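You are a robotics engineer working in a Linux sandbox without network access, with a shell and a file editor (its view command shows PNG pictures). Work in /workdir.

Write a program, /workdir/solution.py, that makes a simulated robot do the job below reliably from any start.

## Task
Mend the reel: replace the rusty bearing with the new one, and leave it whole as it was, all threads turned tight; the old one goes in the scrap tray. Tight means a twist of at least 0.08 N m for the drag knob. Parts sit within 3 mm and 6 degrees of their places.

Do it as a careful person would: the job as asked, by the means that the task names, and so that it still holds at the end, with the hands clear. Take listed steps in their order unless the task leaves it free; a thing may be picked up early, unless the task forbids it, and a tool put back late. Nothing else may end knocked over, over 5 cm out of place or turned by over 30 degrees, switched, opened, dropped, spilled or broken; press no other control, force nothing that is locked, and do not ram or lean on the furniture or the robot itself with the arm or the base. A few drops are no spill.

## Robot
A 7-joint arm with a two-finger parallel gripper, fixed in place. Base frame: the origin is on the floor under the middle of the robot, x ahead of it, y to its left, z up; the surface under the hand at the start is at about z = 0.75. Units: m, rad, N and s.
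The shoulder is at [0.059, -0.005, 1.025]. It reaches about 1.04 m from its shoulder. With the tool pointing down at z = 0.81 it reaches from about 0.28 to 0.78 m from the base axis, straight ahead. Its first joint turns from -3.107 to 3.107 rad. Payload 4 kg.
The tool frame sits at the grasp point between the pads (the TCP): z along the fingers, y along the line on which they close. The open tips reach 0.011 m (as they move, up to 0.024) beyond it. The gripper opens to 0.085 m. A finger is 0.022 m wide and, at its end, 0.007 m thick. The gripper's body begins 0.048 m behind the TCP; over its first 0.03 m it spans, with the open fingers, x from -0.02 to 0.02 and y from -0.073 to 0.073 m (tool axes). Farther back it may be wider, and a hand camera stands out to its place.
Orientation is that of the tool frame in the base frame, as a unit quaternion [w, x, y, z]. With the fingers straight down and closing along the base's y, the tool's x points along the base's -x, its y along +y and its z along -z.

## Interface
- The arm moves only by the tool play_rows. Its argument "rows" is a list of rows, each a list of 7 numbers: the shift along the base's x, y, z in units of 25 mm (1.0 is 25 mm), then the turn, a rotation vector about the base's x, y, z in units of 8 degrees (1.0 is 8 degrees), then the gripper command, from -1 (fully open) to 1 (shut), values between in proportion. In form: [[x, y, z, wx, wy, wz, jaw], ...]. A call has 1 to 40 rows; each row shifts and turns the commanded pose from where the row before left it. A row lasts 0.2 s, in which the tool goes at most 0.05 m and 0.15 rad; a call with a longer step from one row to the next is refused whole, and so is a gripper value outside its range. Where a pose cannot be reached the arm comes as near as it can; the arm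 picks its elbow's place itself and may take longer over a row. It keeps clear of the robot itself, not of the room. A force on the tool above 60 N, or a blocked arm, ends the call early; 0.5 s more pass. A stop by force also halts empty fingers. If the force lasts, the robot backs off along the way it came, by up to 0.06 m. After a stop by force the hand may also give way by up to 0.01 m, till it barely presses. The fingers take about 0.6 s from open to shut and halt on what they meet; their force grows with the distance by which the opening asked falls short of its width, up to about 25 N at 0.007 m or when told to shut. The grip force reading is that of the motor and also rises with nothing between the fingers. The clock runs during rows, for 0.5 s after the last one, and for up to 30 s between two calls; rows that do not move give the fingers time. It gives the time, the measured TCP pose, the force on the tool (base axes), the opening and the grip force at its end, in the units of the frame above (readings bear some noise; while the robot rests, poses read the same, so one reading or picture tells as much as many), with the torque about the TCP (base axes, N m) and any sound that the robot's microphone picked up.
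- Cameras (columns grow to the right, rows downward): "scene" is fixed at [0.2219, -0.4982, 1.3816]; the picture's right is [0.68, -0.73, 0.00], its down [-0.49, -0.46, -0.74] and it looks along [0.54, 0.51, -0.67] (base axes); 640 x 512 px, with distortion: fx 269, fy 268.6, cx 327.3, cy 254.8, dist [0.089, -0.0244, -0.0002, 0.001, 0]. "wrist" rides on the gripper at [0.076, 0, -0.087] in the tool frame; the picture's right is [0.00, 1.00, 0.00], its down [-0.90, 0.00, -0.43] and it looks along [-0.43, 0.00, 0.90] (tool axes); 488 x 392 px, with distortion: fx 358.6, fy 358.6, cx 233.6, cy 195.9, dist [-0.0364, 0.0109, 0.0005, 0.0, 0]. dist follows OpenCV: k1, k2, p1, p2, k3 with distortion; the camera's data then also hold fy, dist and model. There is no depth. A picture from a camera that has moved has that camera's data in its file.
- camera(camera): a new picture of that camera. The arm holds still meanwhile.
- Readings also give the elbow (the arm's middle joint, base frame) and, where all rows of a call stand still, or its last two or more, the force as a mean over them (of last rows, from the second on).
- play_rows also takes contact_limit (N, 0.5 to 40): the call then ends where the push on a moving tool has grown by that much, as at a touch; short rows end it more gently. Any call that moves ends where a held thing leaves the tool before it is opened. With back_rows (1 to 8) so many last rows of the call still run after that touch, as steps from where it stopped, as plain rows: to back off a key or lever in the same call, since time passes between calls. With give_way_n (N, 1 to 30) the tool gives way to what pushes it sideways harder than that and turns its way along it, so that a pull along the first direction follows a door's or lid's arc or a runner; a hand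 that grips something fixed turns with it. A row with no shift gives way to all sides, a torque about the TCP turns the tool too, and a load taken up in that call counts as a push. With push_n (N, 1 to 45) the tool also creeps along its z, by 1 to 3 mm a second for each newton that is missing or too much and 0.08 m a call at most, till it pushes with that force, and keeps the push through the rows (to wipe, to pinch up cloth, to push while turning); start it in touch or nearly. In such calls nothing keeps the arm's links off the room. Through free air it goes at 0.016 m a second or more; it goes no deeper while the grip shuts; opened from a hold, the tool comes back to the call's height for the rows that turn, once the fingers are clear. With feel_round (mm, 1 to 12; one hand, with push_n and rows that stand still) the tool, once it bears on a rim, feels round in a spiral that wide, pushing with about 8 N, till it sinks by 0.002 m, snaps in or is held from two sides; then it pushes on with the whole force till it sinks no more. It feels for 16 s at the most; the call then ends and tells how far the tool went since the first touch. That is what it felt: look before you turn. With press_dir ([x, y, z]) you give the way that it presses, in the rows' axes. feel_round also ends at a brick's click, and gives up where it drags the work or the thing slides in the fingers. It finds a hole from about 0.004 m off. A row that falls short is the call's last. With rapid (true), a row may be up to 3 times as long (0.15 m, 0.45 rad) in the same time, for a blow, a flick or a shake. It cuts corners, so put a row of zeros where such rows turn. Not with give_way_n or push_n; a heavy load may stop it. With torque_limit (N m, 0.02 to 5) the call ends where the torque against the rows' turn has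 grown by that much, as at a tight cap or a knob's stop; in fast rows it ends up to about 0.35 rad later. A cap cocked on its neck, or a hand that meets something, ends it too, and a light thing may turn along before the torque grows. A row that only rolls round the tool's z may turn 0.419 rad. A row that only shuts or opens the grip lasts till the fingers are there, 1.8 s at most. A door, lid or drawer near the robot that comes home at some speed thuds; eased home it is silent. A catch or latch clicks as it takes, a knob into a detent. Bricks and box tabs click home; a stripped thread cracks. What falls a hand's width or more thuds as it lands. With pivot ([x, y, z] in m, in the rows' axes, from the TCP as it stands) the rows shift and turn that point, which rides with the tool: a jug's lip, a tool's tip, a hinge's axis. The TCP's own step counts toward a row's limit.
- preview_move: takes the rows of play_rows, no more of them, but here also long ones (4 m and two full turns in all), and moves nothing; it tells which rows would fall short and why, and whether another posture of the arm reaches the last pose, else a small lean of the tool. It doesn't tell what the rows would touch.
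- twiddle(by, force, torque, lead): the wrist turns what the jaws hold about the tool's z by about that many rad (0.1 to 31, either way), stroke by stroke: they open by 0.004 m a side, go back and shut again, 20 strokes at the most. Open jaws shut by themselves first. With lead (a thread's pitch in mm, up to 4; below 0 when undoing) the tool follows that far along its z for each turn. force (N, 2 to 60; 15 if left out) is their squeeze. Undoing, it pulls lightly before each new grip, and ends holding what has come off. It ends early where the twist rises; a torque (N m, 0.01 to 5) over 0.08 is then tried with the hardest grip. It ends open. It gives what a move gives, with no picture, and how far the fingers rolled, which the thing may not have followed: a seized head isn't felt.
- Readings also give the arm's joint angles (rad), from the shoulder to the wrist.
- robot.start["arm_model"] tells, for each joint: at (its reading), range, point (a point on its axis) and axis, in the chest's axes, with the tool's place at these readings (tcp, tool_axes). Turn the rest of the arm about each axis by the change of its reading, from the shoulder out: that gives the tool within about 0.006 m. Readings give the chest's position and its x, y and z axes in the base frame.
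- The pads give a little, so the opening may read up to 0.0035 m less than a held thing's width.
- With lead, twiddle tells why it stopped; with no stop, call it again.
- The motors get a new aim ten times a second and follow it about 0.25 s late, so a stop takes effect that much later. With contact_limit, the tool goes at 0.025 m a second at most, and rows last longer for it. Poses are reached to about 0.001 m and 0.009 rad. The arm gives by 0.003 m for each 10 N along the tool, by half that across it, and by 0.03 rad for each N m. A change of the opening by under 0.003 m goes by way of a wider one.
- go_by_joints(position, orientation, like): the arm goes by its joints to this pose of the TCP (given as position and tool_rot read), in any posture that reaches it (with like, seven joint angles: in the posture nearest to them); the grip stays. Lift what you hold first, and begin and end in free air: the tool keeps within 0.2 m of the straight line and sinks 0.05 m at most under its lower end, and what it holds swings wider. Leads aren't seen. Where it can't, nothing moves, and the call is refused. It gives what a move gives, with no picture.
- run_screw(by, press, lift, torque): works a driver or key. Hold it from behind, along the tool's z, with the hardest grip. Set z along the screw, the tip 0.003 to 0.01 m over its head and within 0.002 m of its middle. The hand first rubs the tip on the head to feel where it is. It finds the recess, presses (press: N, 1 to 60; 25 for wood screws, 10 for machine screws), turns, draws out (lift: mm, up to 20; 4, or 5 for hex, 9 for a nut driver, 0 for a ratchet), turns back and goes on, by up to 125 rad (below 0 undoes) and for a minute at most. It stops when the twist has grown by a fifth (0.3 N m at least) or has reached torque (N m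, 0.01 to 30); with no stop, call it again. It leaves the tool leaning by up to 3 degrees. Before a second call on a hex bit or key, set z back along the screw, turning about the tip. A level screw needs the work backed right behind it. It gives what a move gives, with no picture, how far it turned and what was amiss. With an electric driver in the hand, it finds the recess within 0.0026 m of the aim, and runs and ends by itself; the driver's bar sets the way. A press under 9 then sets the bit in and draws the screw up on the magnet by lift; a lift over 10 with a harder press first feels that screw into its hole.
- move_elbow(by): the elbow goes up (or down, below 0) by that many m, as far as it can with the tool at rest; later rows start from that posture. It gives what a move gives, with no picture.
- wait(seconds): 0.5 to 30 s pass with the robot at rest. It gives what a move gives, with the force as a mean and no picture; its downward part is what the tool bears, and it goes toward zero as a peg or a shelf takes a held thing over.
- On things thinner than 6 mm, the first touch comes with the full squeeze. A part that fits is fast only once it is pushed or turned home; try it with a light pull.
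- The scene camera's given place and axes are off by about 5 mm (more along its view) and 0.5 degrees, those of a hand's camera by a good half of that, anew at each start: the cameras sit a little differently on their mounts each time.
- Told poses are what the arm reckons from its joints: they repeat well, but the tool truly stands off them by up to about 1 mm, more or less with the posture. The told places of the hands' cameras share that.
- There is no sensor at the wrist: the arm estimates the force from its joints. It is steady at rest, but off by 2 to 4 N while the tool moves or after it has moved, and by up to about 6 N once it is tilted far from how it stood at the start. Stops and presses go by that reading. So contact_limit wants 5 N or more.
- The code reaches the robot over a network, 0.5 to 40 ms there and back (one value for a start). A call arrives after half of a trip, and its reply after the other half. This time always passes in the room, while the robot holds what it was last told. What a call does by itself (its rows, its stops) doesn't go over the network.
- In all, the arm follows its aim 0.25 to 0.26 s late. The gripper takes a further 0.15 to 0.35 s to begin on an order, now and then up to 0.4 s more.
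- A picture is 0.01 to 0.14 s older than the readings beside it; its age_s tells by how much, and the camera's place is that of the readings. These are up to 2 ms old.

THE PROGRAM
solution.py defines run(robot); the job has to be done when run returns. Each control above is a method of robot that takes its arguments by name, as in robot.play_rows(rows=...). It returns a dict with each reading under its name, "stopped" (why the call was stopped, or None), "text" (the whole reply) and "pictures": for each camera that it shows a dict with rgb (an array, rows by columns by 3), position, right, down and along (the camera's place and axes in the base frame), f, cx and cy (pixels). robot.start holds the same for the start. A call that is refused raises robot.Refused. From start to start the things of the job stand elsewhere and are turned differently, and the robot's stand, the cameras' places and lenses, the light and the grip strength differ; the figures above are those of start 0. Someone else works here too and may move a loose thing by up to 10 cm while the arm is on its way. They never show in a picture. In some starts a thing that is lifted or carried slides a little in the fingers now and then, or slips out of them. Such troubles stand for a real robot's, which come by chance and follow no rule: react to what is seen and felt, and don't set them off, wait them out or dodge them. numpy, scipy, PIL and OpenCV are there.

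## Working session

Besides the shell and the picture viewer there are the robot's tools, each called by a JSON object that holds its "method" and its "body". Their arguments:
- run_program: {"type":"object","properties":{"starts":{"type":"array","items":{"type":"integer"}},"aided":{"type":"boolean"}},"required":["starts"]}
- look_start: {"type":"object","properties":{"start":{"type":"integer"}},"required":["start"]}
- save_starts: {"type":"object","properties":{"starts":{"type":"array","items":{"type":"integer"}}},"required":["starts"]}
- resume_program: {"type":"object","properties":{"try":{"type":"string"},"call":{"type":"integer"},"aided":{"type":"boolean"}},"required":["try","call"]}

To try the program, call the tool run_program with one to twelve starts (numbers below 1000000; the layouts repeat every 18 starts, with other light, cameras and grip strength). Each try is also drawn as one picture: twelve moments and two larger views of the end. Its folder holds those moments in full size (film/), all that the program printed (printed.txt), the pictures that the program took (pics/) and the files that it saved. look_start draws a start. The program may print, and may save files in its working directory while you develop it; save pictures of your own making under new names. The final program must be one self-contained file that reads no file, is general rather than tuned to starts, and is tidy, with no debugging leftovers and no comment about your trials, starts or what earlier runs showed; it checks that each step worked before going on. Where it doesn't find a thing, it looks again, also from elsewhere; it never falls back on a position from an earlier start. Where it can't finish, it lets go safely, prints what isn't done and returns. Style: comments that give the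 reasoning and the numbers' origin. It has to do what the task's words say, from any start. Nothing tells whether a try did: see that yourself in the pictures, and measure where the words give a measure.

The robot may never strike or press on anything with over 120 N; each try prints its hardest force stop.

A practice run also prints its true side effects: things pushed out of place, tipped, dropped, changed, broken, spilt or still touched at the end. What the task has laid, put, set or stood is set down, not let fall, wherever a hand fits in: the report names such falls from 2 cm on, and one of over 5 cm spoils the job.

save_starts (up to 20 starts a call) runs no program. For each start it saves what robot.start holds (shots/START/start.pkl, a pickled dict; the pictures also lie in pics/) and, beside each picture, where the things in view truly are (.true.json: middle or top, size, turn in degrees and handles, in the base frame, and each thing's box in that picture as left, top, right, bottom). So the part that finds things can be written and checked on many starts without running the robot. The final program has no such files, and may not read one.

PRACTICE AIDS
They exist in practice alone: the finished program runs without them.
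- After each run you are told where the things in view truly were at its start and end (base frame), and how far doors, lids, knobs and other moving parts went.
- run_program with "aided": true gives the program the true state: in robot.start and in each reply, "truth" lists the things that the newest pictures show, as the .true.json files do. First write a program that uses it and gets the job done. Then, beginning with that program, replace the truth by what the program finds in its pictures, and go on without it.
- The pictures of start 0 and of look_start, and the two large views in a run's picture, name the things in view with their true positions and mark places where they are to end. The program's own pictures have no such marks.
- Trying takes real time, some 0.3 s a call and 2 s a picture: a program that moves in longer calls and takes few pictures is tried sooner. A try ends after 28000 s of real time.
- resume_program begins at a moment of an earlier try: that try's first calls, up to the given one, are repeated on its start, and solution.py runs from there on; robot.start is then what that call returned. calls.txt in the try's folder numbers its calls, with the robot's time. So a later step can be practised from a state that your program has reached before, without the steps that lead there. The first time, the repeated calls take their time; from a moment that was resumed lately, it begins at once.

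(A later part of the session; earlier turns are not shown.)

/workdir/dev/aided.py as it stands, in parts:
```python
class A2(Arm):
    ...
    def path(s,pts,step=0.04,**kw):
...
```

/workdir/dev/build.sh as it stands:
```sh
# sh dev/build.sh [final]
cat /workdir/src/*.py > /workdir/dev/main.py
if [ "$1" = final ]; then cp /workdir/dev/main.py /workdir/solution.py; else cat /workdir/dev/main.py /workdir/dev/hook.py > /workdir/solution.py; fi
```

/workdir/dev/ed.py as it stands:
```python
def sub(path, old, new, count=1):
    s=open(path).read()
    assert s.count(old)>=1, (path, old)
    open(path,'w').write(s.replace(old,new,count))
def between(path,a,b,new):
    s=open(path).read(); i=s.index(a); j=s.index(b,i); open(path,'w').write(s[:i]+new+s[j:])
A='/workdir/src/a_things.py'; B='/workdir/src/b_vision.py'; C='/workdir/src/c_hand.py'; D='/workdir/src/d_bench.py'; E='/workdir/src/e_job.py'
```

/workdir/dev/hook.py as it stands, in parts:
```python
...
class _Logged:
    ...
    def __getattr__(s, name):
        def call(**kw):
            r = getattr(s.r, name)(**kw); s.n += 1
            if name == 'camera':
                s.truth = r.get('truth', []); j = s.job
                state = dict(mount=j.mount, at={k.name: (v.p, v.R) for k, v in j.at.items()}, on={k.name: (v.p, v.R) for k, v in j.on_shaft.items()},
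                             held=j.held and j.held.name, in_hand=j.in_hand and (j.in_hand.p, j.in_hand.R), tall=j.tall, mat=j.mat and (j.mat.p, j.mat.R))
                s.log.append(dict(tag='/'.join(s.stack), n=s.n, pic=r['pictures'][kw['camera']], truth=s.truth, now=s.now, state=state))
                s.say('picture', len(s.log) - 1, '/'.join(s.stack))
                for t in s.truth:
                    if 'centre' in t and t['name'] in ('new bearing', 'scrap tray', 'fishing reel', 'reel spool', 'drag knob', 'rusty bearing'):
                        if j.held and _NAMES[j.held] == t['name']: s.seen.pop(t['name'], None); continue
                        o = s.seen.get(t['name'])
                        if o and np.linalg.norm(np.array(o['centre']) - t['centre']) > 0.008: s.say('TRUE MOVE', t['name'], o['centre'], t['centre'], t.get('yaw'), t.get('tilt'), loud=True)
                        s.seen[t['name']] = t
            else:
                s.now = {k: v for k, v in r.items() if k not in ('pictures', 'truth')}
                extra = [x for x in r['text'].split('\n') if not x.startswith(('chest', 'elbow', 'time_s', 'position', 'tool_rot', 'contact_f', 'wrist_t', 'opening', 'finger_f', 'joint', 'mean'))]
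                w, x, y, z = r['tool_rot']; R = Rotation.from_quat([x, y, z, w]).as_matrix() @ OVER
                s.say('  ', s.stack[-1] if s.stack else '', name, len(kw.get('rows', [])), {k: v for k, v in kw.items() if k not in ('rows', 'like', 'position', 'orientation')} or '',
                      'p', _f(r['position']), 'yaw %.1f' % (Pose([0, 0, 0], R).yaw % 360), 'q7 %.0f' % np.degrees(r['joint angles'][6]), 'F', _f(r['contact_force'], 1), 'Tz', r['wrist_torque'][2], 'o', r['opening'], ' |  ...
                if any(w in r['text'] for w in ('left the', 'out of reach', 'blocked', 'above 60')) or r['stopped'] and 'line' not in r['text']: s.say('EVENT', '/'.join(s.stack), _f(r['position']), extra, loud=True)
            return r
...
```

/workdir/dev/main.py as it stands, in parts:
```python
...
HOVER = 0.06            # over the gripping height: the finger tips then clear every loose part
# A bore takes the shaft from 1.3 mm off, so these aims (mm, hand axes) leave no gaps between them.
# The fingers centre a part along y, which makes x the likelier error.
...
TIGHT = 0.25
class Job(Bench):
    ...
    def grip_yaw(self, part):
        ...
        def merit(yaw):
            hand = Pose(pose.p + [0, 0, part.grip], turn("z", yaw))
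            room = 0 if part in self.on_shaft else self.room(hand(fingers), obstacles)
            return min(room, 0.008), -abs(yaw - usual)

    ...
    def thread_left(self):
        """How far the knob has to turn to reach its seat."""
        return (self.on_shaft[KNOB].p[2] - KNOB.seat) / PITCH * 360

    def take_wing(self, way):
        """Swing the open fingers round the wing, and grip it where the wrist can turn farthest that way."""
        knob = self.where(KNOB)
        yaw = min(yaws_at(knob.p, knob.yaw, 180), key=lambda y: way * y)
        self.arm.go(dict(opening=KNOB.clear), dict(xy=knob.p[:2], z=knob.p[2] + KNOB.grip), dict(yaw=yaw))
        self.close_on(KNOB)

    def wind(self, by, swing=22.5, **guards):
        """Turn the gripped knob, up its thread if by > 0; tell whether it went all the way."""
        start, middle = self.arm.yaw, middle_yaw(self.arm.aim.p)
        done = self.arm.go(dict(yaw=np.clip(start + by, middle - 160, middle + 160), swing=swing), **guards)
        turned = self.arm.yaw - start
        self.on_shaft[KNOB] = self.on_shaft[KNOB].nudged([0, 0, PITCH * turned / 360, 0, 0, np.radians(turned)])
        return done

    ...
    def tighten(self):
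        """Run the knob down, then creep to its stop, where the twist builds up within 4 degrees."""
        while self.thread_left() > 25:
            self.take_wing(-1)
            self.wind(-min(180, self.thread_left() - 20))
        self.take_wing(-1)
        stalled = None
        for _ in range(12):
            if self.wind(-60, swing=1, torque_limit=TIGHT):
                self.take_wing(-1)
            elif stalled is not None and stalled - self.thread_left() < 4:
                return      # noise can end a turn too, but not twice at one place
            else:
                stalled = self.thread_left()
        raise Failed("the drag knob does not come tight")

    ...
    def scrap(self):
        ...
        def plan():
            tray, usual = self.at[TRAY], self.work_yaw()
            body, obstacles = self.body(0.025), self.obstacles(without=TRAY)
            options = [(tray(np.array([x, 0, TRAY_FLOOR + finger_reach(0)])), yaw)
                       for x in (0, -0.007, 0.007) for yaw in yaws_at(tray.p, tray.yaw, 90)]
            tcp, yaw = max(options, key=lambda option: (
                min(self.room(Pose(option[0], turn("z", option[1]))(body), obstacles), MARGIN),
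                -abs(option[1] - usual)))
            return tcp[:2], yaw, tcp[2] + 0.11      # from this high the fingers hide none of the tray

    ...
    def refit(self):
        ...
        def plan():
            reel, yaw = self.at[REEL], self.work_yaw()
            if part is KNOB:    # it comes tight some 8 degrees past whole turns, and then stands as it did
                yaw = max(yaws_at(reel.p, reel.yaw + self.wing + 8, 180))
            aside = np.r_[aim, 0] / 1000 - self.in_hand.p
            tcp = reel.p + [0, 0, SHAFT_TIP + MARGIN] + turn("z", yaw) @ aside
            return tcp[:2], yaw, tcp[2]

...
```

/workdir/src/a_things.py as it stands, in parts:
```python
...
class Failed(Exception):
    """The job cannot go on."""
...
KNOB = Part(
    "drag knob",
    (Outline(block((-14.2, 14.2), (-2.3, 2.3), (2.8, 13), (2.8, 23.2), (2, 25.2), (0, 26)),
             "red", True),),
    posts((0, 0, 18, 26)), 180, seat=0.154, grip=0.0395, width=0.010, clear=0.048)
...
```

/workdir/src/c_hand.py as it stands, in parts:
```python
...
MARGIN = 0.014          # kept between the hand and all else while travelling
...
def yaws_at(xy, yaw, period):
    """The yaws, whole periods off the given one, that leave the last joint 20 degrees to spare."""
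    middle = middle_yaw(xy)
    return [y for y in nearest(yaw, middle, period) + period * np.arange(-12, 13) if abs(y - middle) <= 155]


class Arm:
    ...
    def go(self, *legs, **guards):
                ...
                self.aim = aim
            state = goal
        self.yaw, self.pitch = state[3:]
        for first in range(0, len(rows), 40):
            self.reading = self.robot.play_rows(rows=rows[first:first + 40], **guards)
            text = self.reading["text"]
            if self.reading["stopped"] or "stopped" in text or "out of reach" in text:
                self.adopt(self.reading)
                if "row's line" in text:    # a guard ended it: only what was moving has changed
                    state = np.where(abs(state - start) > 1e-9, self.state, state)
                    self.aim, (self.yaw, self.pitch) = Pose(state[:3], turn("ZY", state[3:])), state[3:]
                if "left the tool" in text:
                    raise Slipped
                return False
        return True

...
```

{"method": "run_program", "body": {"starts": [0,12,17], "aided": true}}

```text
start 0: the program ran to its end; ended at 402 s after 184 calls; force stops 0; side effects: none; picture: runs/015_start0/film.png
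truly, at the start (base frame, m): new bearing middle [0.66, -0.135, 0.771], turned -90.0 degrees; reel spool middle [0.625, -0.27, 0.89], turned -90.0 degrees; drag knob middle [0.625, -0.27, 0.927], turned -90.0 degrees; scrap tray top [0.56, -0.405, 0.764], turned -90.0 degrees
truly, at the end (base frame, m): reel spool middle [0.624, -0.269, 0.89], turned -90.0 degrees; drag knob middle [0.624, -0.269, 0.927], turned -83.0 degrees; rusty bearing middle [0.559, -0.403, 0.767], turned -90.0 degrees; scrap tray top [0.559, -0.404, 0.764], turned -90.0 degrees; fishing reel middle [0.638, -0.265, 0.842], turned -90.0 degrees; reel work board middle [0.614, -0.269, 0.761], turned -90.0 degrees; scrap tray middle [0.559, -0.404, 0.768], turned -90.0 degrees; scale hook middle [0.781, -0.283, 0.757], turned to -0.1 degrees (shut -100.0, open 100.0)
truly, parts that move: scale hook turns from -100 (shut) to 100 (open) degrees: -0.1 at the start, -0.1 to -0.1 on the way, -0.1 at the end; battery lid turns from 0 (shut) to 120 (open) degrees: -0 at the start, -0 to -0 on the way, -0 at the end; scale power button slides from 0 (shut) to 2 (open) mm: -0 at the start, -0 to -0 on the way, -0 at the end; scale zero button slides from 0 (shut) to 2 (open) mm: -0 at the start, -0 to -0 on the way, -0 at the end; scale unit button slides from 0 (shut) to 2 (open) mm: -0 at the start, -0 to -0 on the way, -0 at the end; scale ring turns from -100 (shut) to 100 (open) degrees: 15.1 at the start, 15.1 to 15.1 on the way, 15.1 at the end; load stem slides from -1 (shut) to 6 (open) mm: -0 at the start, -0 to -0 on the way, -0 at the end; battery lid catch turns from 0 (shut) to 30 (open) degrees: -0 at the start, -0 to -0 on the way, -0 at the end
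 80 179.8 feel spool 0.2 0.0 -47.3 true ('-0.3 0.5 -47.6', 1)
178 387.8 EVENT move:drag/refit/tighten/wind 623.8 -268.8 953.2 ['stopped in row 23: the torque grew by the amount asked; the commanded pose is now the measured one']
179 388.9 EVENT move:drag/refit/tighten/wind 623.8 -268.7 953.2 ['stopped in row 4: the torque grew by the amount asked; the commanded pose is now the measured one']
The reel is mended, and the rusty bearing lies in the tray.
184 401.8 end, cpu 8

start 12: the program ran to its end; ended at 433 s after 185 calls; force stops 0; side effects: none; picture: runs/015_start12/film.png
truly, at the start (base frame, m): new bearing middle [0.66, -0.235, 0.771], turned -90.0 degrees; reel spool middle [0.625, -0.37, 0.89], turned -90.0 degrees; drag knob middle [0.625, -0.37, 0.927], turned -90.0 degrees; scrap tray top [0.56, -0.505, 0.764], turned -90.0 degrees
truly, at the end (base frame, m): reel spool middle [0.623, -0.37, 0.89], turned -90.0 degrees; drag knob middle [0.624, -0.37, 0.927], turned -82.0 degrees; rusty bearing middle [0.56, -0.495, 0.767], turned 179.0 degrees; scrap tray top [0.559, -0.503, 0.764], turned -90.0 degrees; fishing reel middle [0.638, -0.367, 0.842], turned -90.0 degrees; reel work board middle [0.614, -0.37, 0.761], turned -90.0 degrees; scrap tray middle [0.559, -0.503, 0.768], turned -90.0 degrees; scale hook middle [0.781, -0.383, 0.757], turned to -0.1 degrees (shut -100.0, open 100.0)
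truly, parts that move: battery lid turns from 0 (shut) to 120 (open) degrees: -0 at the start, -0 to -0 on the way, -0 at the end; scale hook turns from -100 (shut) to 100 (open) degrees: -0.1 at the start, -0.1 to -0.1 on the way, -0.1 at the end; scale power button slides from 0 (shut) to 2 (open) mm: -0 at the start, -0 to -0 on the way, -0 at the end; scale zero button slides from 0 (shut) to 2 (open) mm: -0 at the start, -0 to -0 on the way, -0 at the end; scale unit button slides from 0 (shut) to 2 (open) mm: -0 at the start, -0 to -0 on the way, -0 at the end; scale ring turns from -100 (shut) to 100 (open) degrees: 15.1 at the start, 15.1 to 15.1 on the way, 15.1 at the end; load stem slides from -1 (shut) to 6 (open) mm: -0 at the start, -0 to -0 on the way, -0 at the end; battery lid catch turns from 0 (shut) to 30 (open) degrees: -0 at the start, -0 to -0 on the way, -0 at the end
178 412.4 EVENT move:drag/refit/tighten/wind 624.2 -370.2 953.6 ['stopped in row 23: the torque grew by the amount asked; the commanded pose is now the measured one']
179 417.9 EVENT move:drag/refit/tighten/wind 624.2 -369.8 953.6 ['stopped in row 19: the torque grew by the amount asked; the commanded pose is now the measured one']
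180 420.1 EVENT move:drag/refit/tighten/wind 624.1 -369.0 953.5 ['stopped in row 9: the torque grew by the amount asked; the commanded pose is now the measured one']
181 421.1 EVENT move:drag/refit/tighten/wind 624.1 -368.8 953.5 ['stopped in row 3: the torque grew by the amount asked; the commanded pose is now the measured one']
The reel is mended, and the rusty bearing lies in the tray.
185 432.6 end, cpu 9

start 17: the program ran to its end; ended at 412 s after 185 calls; force stops 0; side effects: none; picture: runs/015_start17/film.png
truly, at the start (base frame, m): new bearing middle [0.66, -0.185, 0.771], turned -90.0 degrees; reel spool middle [0.625, -0.32, 0.89], turned -90.0 degrees; drag knob middle [0.625, -0.32, 0.927], turned -90.0 degrees; scrap tray top [0.56, -0.455, 0.764], turned -90.0 degrees
truly, at the end (base frame, m): reel spool middle [0.624, -0.321, 0.89], turned -90.0 degrees; drag knob middle [0.625, -0.32, 0.927], turned 97.0 degrees; rusty bearing middle [0.559, -0.455, 0.767], turned -90.0 degrees; scrap tray top [0.56, -0.455, 0.764], turned -90.0 degrees; fishing reel middle [0.639, -0.317, 0.842], turned -90.0 degrees; reel work board middle [0.615, -0.32, 0.761], turned -90.0 degrees; scrap tray middle [0.56, -0.455, 0.768], turned -90.0 degrees; scale hook middle [0.781, -0.333, 0.757], turned to -0.1 degrees (shut -100.0, open 100.0)
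truly, parts that move: scale hook turns from -100 (shut) to 100 (open) degrees: -0.1 at the start, -0.1 to -0.1 on the way, -0.1 at the end; battery lid turns from 0 (shut) to 120 (open) degrees: -0 at the start, -0 to -0 on the way, -0 at the end; scale power button slides from 0 (shut) to 2 (open) mm: -0 at the start, -0 to -0 on the way, -0 at the end; scale zero button slides from 0 (shut) to 2 (open) mm: -0 at the start, -0 to -0 on the way, -0 at the end; scale unit button slides from 0 (shut) to 2 (open) mm: -0 at the start, -0 to -0 on the way, -0 at the end; load stem slides from -1 (shut) to 6 (open) mm: -0 at the start, -0 to -0 on the way, -0 at the end; battery lid catch turns from 0 (shut) to 30 (open) degrees: -0 at the start, -0 to -0 on the way, -0 at the end; scale ring turns from -100 (shut) to 100 (open) degrees: 15.1 at the start, 15.1 to 15.1 on the way, 15.1 at the end
127 262.6 feel spool 0.7 0.0 -45.8 true ('0.3 -0.4 -46.0', 1)
180 398.5 EVENT move:drag/refit/tighten/wind 624.8 -320.2 953.7 ['stopped in row 23: the torque grew by the amount asked; the commanded pose is now the measured one']
181 399.7 EVENT move:drag/refit/tighten/wind 624.8 -320.2 953.7 ['stopped in row 4: the torque grew by the amount asked; the commanded pose is now the measured one']
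The reel is mended, and the rusty bearing lies in the tray.
185 411.9 end, cpu 8
```

```bash
cd /workdir && cp -r src /tmp/src_v1 && for s in 0 12 17; do echo == $s; grep -A3 "catch_thread play" runs/015_start$s/trace.txt | cut -c1-170 | head -4; tail -19 runs/015_start$s/trace.txt | cut -c1-200 | head -17; done; grep "scrap\|old\|tray" runs/015_start12/trace.txt | cut -c1-200
```

```text
== 0
139 276.4    catch_thread play_rows 1  p 624.4 -270.0 959.6 yaw 277.7 q7 105 F -0.2 -0.6 5.8 Tz -0.05 o 0.0099 
140 279.5    wind play_rows 8  p 624.8 -269.5 959.8 yaw 98.2 q7 -36 F 2.0 -1.4 6.2 Tz 0.05 o 0.0099 
141 280.3    comes_free play_rows 1  p 624.8 -269.5 959.8 yaw 98.2 q7 -36 F 2.9 -1.5 1.6 Tz 0.03 o 0.0099 
142 281.7    comes_free play_rows 4 {'contact_limit': 6} p 624.8 -269.5 959.8 yaw 98.2 q7 -36 F 4.1 -1.7 -1.0 Tz -0.05 o 0.0099 stopped in row 4: the force on the tool ch
171 364.5    close_on:drag play_rows 1  p 623.9 -268.7 954.8 yaw 277.9 q7 103 F -0.1 0.2 -2.0 Tz -0.03 o 0.0099 
172 367.6    wind play_rows 8  p 624.4 -269.7 954.7 yaw 97.7 q7 -36 F 0.9 -2.4 -0.8 Tz -0.02 o 0.0099 
173 371.6    take_wing play_rows 10  p 623.8 -269.0 953.8 yaw 278.2 q7 103 F -0.1 -0.5 -0.9 Tz -0.16 o 0.048 
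174 372.8    close_on:drag play_rows 1  p 623.8 -269.0 954.2 yaw 278.2 q7 103 F 0.4 -0.3 -0.5 Tz -0.13 o 0.0099 
175 375.5    wind play_rows 8  p 624.3 -269.4 954.3 yaw 117.7 q7 -16 F 0.6 -4.0 -1.0 Tz -0.05 o 0.0099 
176 379.7    take_wing play_rows 10  p 624.0 -268.8 953.4 yaw 298.0 q7 122 F -0.5 0.5 0.7 Tz -0.13 o 0.048 
177 381.1    close_on:drag play_rows 1  p 623.7 -269.0 953.2 yaw 297.9 q7 122 F -0.5 0.4 0.7 Tz -0.13 o 0.0099 
178 387.8    wind play_rows 40 {'torque_limit': 0.25} p 623.8 -268.8 953.2 yaw 277.1 q7 102 F 0.4 0.7 -0.6 Tz 0.14 o 0.0099 stopped in row 23: the torque grew by the amount asked; the commanded pose i
178 387.8 EVENT move:drag/refit/tighten/wind 623.8 -268.8 953.2 ['stopped in row 23: the torque grew by the amount asked; the commanded pose is now the measured one']
179 388.9    wind play_rows 40 {'torque_limit': 0.25} p 623.8 -268.7 953.2 yaw 276.9 q7 102 F 0.8 -1.2 -0.8 Tz 0.18 o 0.0099 stopped in row 4: the torque grew by the amount asked; the commanded pose i
179 388.9 EVENT move:drag/refit/tighten/wind 623.8 -268.7 953.2 ['stopped in row 4: the torque grew by the amount asked; the commanded pose is now the measured one']
180 391.1    let_go:drag play_rows 6  p 623.4 -268.9 1013.7 yaw 276.9 q7 106 F -0.3 -0.4 -1.5 Tz -0.07 o 0.048 
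181 391.1 picture 32 move:drag/refit/let_go:drag
181 391.1 find reel at 623.6 -268.7 760.0 yaw -0.1 true ([0.638, -0.265, 0.842], -90.0, 0) cpu 0.1
181 391.1 find drag knob at 623.6 -268.7 914.0 yaw -82.3 on shaft err -0.4 0.3 -0.0 true ([0.624, -0.269, 0.927], -83.0, 0) cpu 0.1
182 392.4    withdraw play_rows 1  p 623.5 -268.8 1013.6 yaw 277.0 q7 106 F -0.9 -0.3 -0.8 Tz -0.07 o 0.0519 
183 401.0    travel play_rows 40  p 531.3 -227.8 1100.1 yaw 4.8 q7 -155 F -0.4 1.2 -0.5 Tz -0.02 o 0.0519 
== 12
140 290.8    catch_thread play_rows 1  p 624.9 -371.8 959.9 yaw 278.3 q7 126 F 1.3 1.0 2.8 Tz 0.09 o 0.0101 
141 294.4    wind play_rows 8  p 624.6 -368.9 959.3 yaw 97.9 q7 -44 F -2.4 3.0 2.0 Tz -0.02 o 0.0101 
142 295.2    comes_free play_rows 1  p 624.6 -369.0 959.3 yaw 97.7 q7 -44 F -0.9 1.6 -1.9 Tz 0.0 o 0.0101 
142 295.2 comes_free False
174 398.3    close_on:drag play_rows 1  p 623.9 -370.1 954.1 yaw 278.0 q7 124 F 1.0 -0.2 -0.1 Tz -0.01 o 0.0101 
175 401.5    wind play_rows 8  p 623.8 -370.1 953.7 yaw 118.2 q7 -21 F 0.3 0.8 1.5 Tz -0.01 o 0.0101 
176 406.0    take_wing play_rows 10  p 623.6 -371.1 954.0 yaw 298.2 q7 144 F 1.5 0.5 -0.1 Tz 0.05 o 0.0479 
177 407.3    close_on:drag play_rows 1  p 624.2 -370.3 953.7 yaw 297.9 q7 144 F 1.4 -1.1 1.3 Tz 0.11 o 0.0101 
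178 412.4    wind play_rows 40 {'torque_limit': 0.25} p 624.2 -370.2 953.6 yaw 277.4 q7 124 F -1.1 -1.6 -0.5 Tz 0.18 o 0.0101 stopped in row 23: the torque grew by the amount asked; the commanded pose
178 412.4 EVENT move:drag/refit/tighten/wind 624.2 -370.2 953.6 ['stopped in row 23: the torque grew by the amount asked; the commanded pose is now the measured one']
179 417.9    wind play_rows 40 {'torque_limit': 0.25} p 624.2 -369.8 953.6 yaw 263.2 q7 110 F 0.5 0.3 -0.3 Tz 0.51 o 0.0158 stopped in row 19: the torque grew by the amount asked; the commanded pose i
179 417.9 EVENT move:drag/refit/tighten/wind 624.2 -369.8 953.6 ['stopped in row 19: the torque grew by the amount asked; the commanded pose is now the measured one']
180 420.1    wind play_rows 40 {'torque_limit': 0.25} p 624.1 -369.0 953.5 yaw 259.0 q7 106 F 0.6 -2.1 1.7 Tz 0.55 o 0.018 stopped in row 9: the torque grew by the amount asked; the commanded pose is 
180 420.1 EVENT move:drag/refit/tighten/wind 624.1 -369.0 953.5 ['stopped in row 9: the torque grew by the amount asked; the commanded pose is now the measured one']
181 421.1    wind play_rows 40 {'torque_limit': 0.25} p 624.1 -368.8 953.5 yaw 259.7 q7 106 F 1.0 -0.8 0.2 Tz 0.63 o 0.0176 stopped in row 3: the torque grew by the amount asked; the commanded pose is
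181 421.1 EVENT move:drag/refit/tighten/wind 624.1 -368.8 953.5 ['stopped in row 3: the torque grew by the amount asked; the commanded pose is now the measured one']
182 423.4    let_go:drag play_rows 5  p 623.8 -369.2 1003.0 yaw 258.7 q7 110 F 2.6 0.6 -1.2 Tz -0.01 o 0.0482 
183 423.4 picture 32 move:drag/refit/let_go:drag
183 423.4 find reel at 623.5 -370.4 760.0 yaw 0.4 true ([0.638, -0.367, 0.842], -90.0, 0) cpu 0.1
183 423.4 find drag knob at 623.5 -370.4 913.9 yaw -81.6 on shaft err -0.5 -0.4 -0.1 true ([0.624, -0.37, 0.927], -82.0, 0) cpu 0.1
184 424.4    withdraw play_rows 1  p 624.0 -368.9 1002.7 yaw 258.7 q7 110 F 1.6 -1.1 -1.4 Tz -0.03 o 0.0526 
== 17
142 286.0    catch_thread play_rows 1  p 625.1 -320.6 959.8 yaw 277.9 q7 116 F -0.4 -0.5 1.8 Tz 0.12 o 0.0101 
143 289.4    wind play_rows 8  p 625.1 -320.1 959.4 yaw 97.7 q7 -39 F 0.2 -0.2 2.0 Tz 0.01 o 0.0101 
144 290.1    comes_free play_rows 1  p 625.1 -320.1 959.5 yaw 97.9 q7 -39 F 0.5 -0.7 -3.4 Tz -0.03 o 0.0101 
144 290.1 comes_free False
172 375.2    take_wing play_rows 10  p 624.6 -321.0 955.0 yaw 277.7 q7 114 F 0.1 0.1 -0.9 Tz -0.18 o 0.0475 
173 376.5    close_on:drag play_rows 1  p 624.8 -320.9 954.7 yaw 277.9 q7 115 F 0.7 0.5 -0.6 Tz -0.17 o 0.0101 
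174 379.8    wind play_rows 8  p 624.9 -319.9 954.5 yaw 97.9 q7 -37 F 0.1 1.5 -0.6 Tz -0.05 o 0.0101 
175 384.1    take_wing play_rows 10  p 624.4 -320.5 953.7 yaw 277.9 q7 113 F -0.4 0.5 -1.9 Tz -0.06 o 0.0475 
176 385.2    close_on:drag play_rows 1  p 624.8 -320.6 954.0 yaw 277.9 q7 113 F 1.1 -0.1 -1.0 Tz -0.13 o 0.0101 
177 388.1    wind play_rows 8  p 624.6 -320.0 953.8 yaw 117.9 q7 -18 F -2.2 0.3 -0.7 Tz -0.01 o 0.0101 
178 392.2    take_wing play_rows 10  p 624.2 -321.0 954.2 yaw 298.0 q7 133 F -0.8 0.6 -1.2 Tz -0.1 o 0.0475 
179 393.5    close_on:drag play_rows 1  p 624.8 -320.2 953.8 yaw 298.0 q7 133 F 0.8 0.7 -1.4 Tz -0.13 o 0.0101 
180 398.5    wind play_rows 40 {'torque_limit': 0.25} p 624.8 -320.2 953.7 yaw 277.2 q7 114 F -0.5 0.2 -1.0 Tz -0.04 o 0.0101 stopped in row 23: the torque grew by the amount asked; the commanded pose
180 398.5 EVENT move:drag/refit/tighten/wind 624.8 -320.2 953.7 ['stopped in row 23: the torque grew by the amount asked; the commanded pose is now the measured one']
181 399.7    wind play_rows 40 {'torque_limit': 0.25} p 624.8 -320.2 953.7 yaw 277.2 q7 114 F -0.2 0.4 -1.1 Tz 0.0 o 0.0101 stopped in row 4: the torque grew by the amount asked; the commanded pose is
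181 399.7 EVENT move:drag/refit/tighten/wind 624.8 -320.2 953.7 ['stopped in row 4: the torque grew by the amount asked; the commanded pose is now the measured one']
182 402.0    let_go:drag play_rows 6  p 624.6 -320.5 1013.8 yaw 277.2 q7 118 F -1.0 0.7 -1.2 Tz -0.12 o 0.0475 
183 402.0 picture 32 move:drag/refit/let_go:drag
183 402.0 find reel at 624.2 -320.5 760.0 yaw -0.0 true ([0.639, -0.317, 0.842], -90.0, 0) cpu 0.1
183 402.0 find drag knob at 624.2 -320.5 914.0 yaw -82.7 on shaft err -0.8 -0.5 -0.0 true ([0.625, -0.32, 0.927], 97.0, 0) cpu 0.1
184 403.4    withdraw play_rows 1  p 624.7 -320.5 1013.8 yaw 277.2 q7 118 F -0.7 0.9 -0.7 Tz -0.08 o 0.0515 
 12  25.2 find tray at 560.0 -506.3 760.0 yaw 90.8 err -0.0 -1.3 0.0 true ([0.56, -0.505, 0.768], -90.0, 0) cpu 0.1
 88 198.8 picture 14 move:old/fetch:old/reach_for:old/approach:old
 88 198.8 find old bearing at 624.2 -370.3 876.0 yaw 0.4 on shaft err 0.2 -0.3 0.5 true ([0.624, -0.37, 0.879], -90.0, 0) cpu 0.1
 90 204.0    reach_for:old play_rows 16 {'contact_limit': 6} p 624.0 -370.8 896.0 yaw 270.0 q7 117 F 1.2 0.2 0.7 Tz -0.06 o 0.04 
 91 205.1    close_on:old play_rows 1  p 624.8 -370.5 896.3 yaw 270.0 q7 117 F 1.0 -0.5 2.0 Tz -0.09 o 0.0209 
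 92 208.1    fetch:old play_rows 12 {'contact_limit': 10} p 623.9 -370.6 952.2 yaw 270.0 q7 119 F 0.8 -2.6 -0.6 Tz 0.02 o 0.0209 
 94 210.4 picture 15 move:old/scrap/approach:tray
 94 210.4 feel old bearing -0.1 0.0 -20.7 true ('-0.9 0.0 -20.4', 0)
 94 210.4 find tray at 559.7 -504.3 760.0 yaw 90.4 err -0.3 0.7 0.0 true ([0.56, -0.505, 0.768], -90.0, 0) cpu 0.0
 97 220.5 picture 16 move:old/scrap/touch_down
 97 220.5 feel old bearing -0.1 0.0 -19.8 true ('-0.1 0.1 -20.6', 0)
 98 222.3    let_go:old play_rows 5  p 560.4 -497.5 848.7 yaw 180.0 q7 43 F 0.8 -1.7 -0.9 Tz -0.02 o 0.0248 
 99 222.3 picture 17 move:old/scrap/let_go:old
 99 222.3 find old bearing at 560.2 -495.6 764.0 yaw -179.3 err -0.8 -0.6 0.5 true ([0.561, -0.495, 0.767], 180.0, 0) cpu 0.0
```

View /workdir/runs/015_start12/film.png

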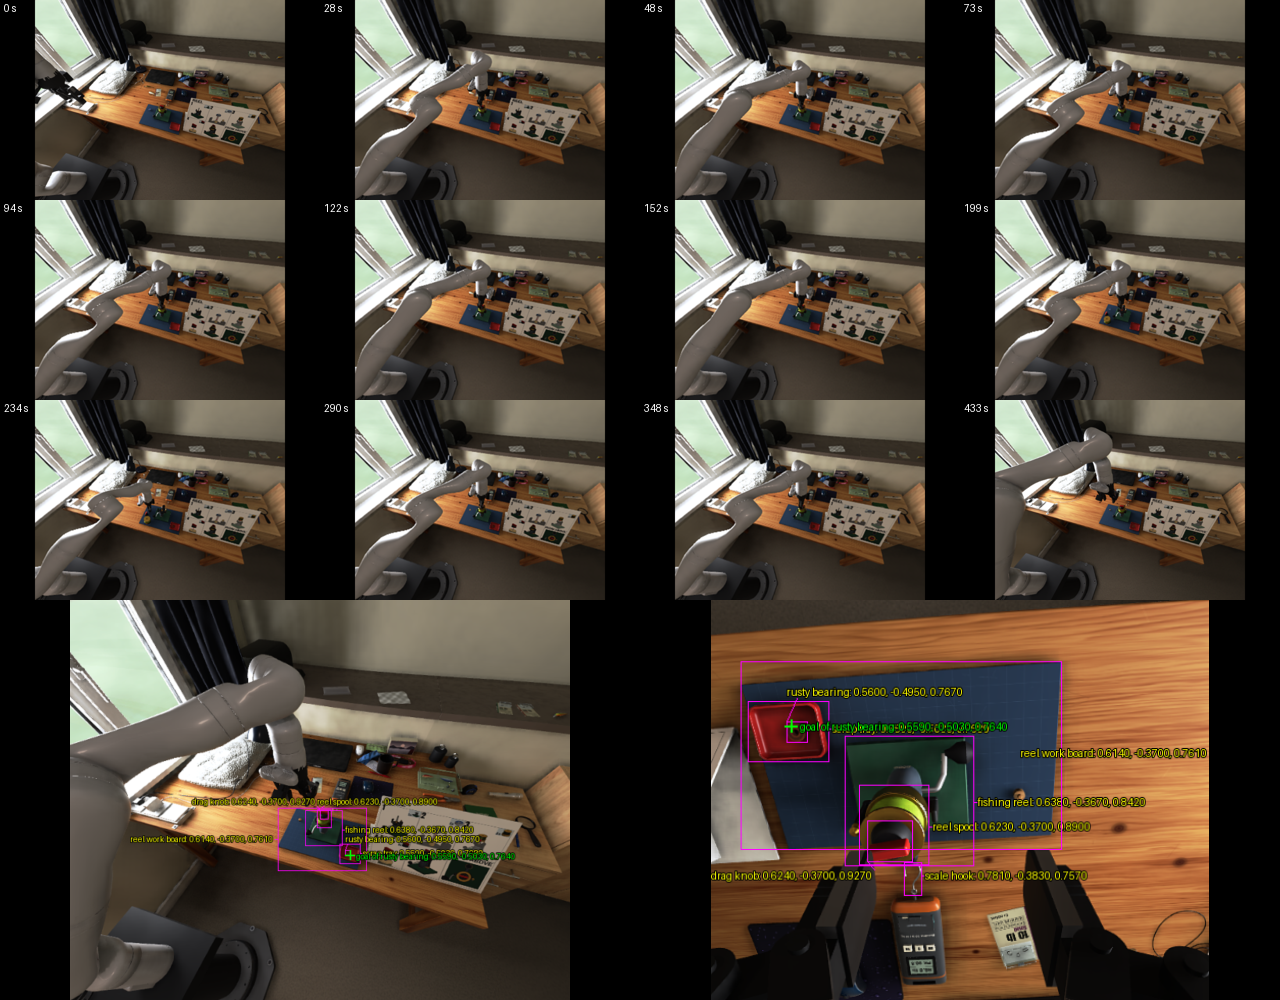

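```bash
cd /workdir && python3 - <<'EOF'
import sys; sys.path.insert(0,'/workdir/dev')
from ed import *
between(E,'''        self.take_wing(-1)
        stalled = None''','''        raise Failed("the drag knob does not come tight")''','''        stalled = np.inf
        for _ in range(12):
            self.take_wing(-1)      # a fresh grip starts from no twist at all
            if not self.wind(-60, swing=1, torque_limit=TIGHT):
                if stalled - self.thread_left() < 4:
                    return          # noise can end a turn too, but not twice at one place
                stalled = self.thread_left()
''')
sub(E,'''            if part is KNOB:    # it comes tight some 8 degrees past whole turns, and then stands as it did
                yaw = max(yaws_at(reel.p, reel.yaw + self.wing + 8, 180))''','''            if part is KNOB:    # it comes tight after whole turns, and then stands as it did
                yaw = max(yaws_at(reel.p, reel.yaw + self.wing, 180))''')
sub(E,'''obstacles), MARGIN),
                -abs(option[1] - usual)))''','''obstacles), ROOM),
                -abs(option[1] - usual)))''')
sub(E,'return min(room, 0.008), -abs','return min(room, ROOM), -abs')
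sub(E,'# A bore takes','ROOM = 0.008            # around the fingers; enough for the errors of eye and arm together\n# A bore takes')
sub(C,'''                if "row's line" in text:    # a guard ended it: only what was moving has changed''','''                if "row's line" in text:    # after a touch, only what was moving is taken from the tool''')
sub('dev/hook.py',"r['stopped'] and 'line' not in r['text']","r['stopped'] and 'line' not in r['text'] and 'torque' not in r['stopped']")
EOF
sh dev/build.sh
```

```text
(no output)
```

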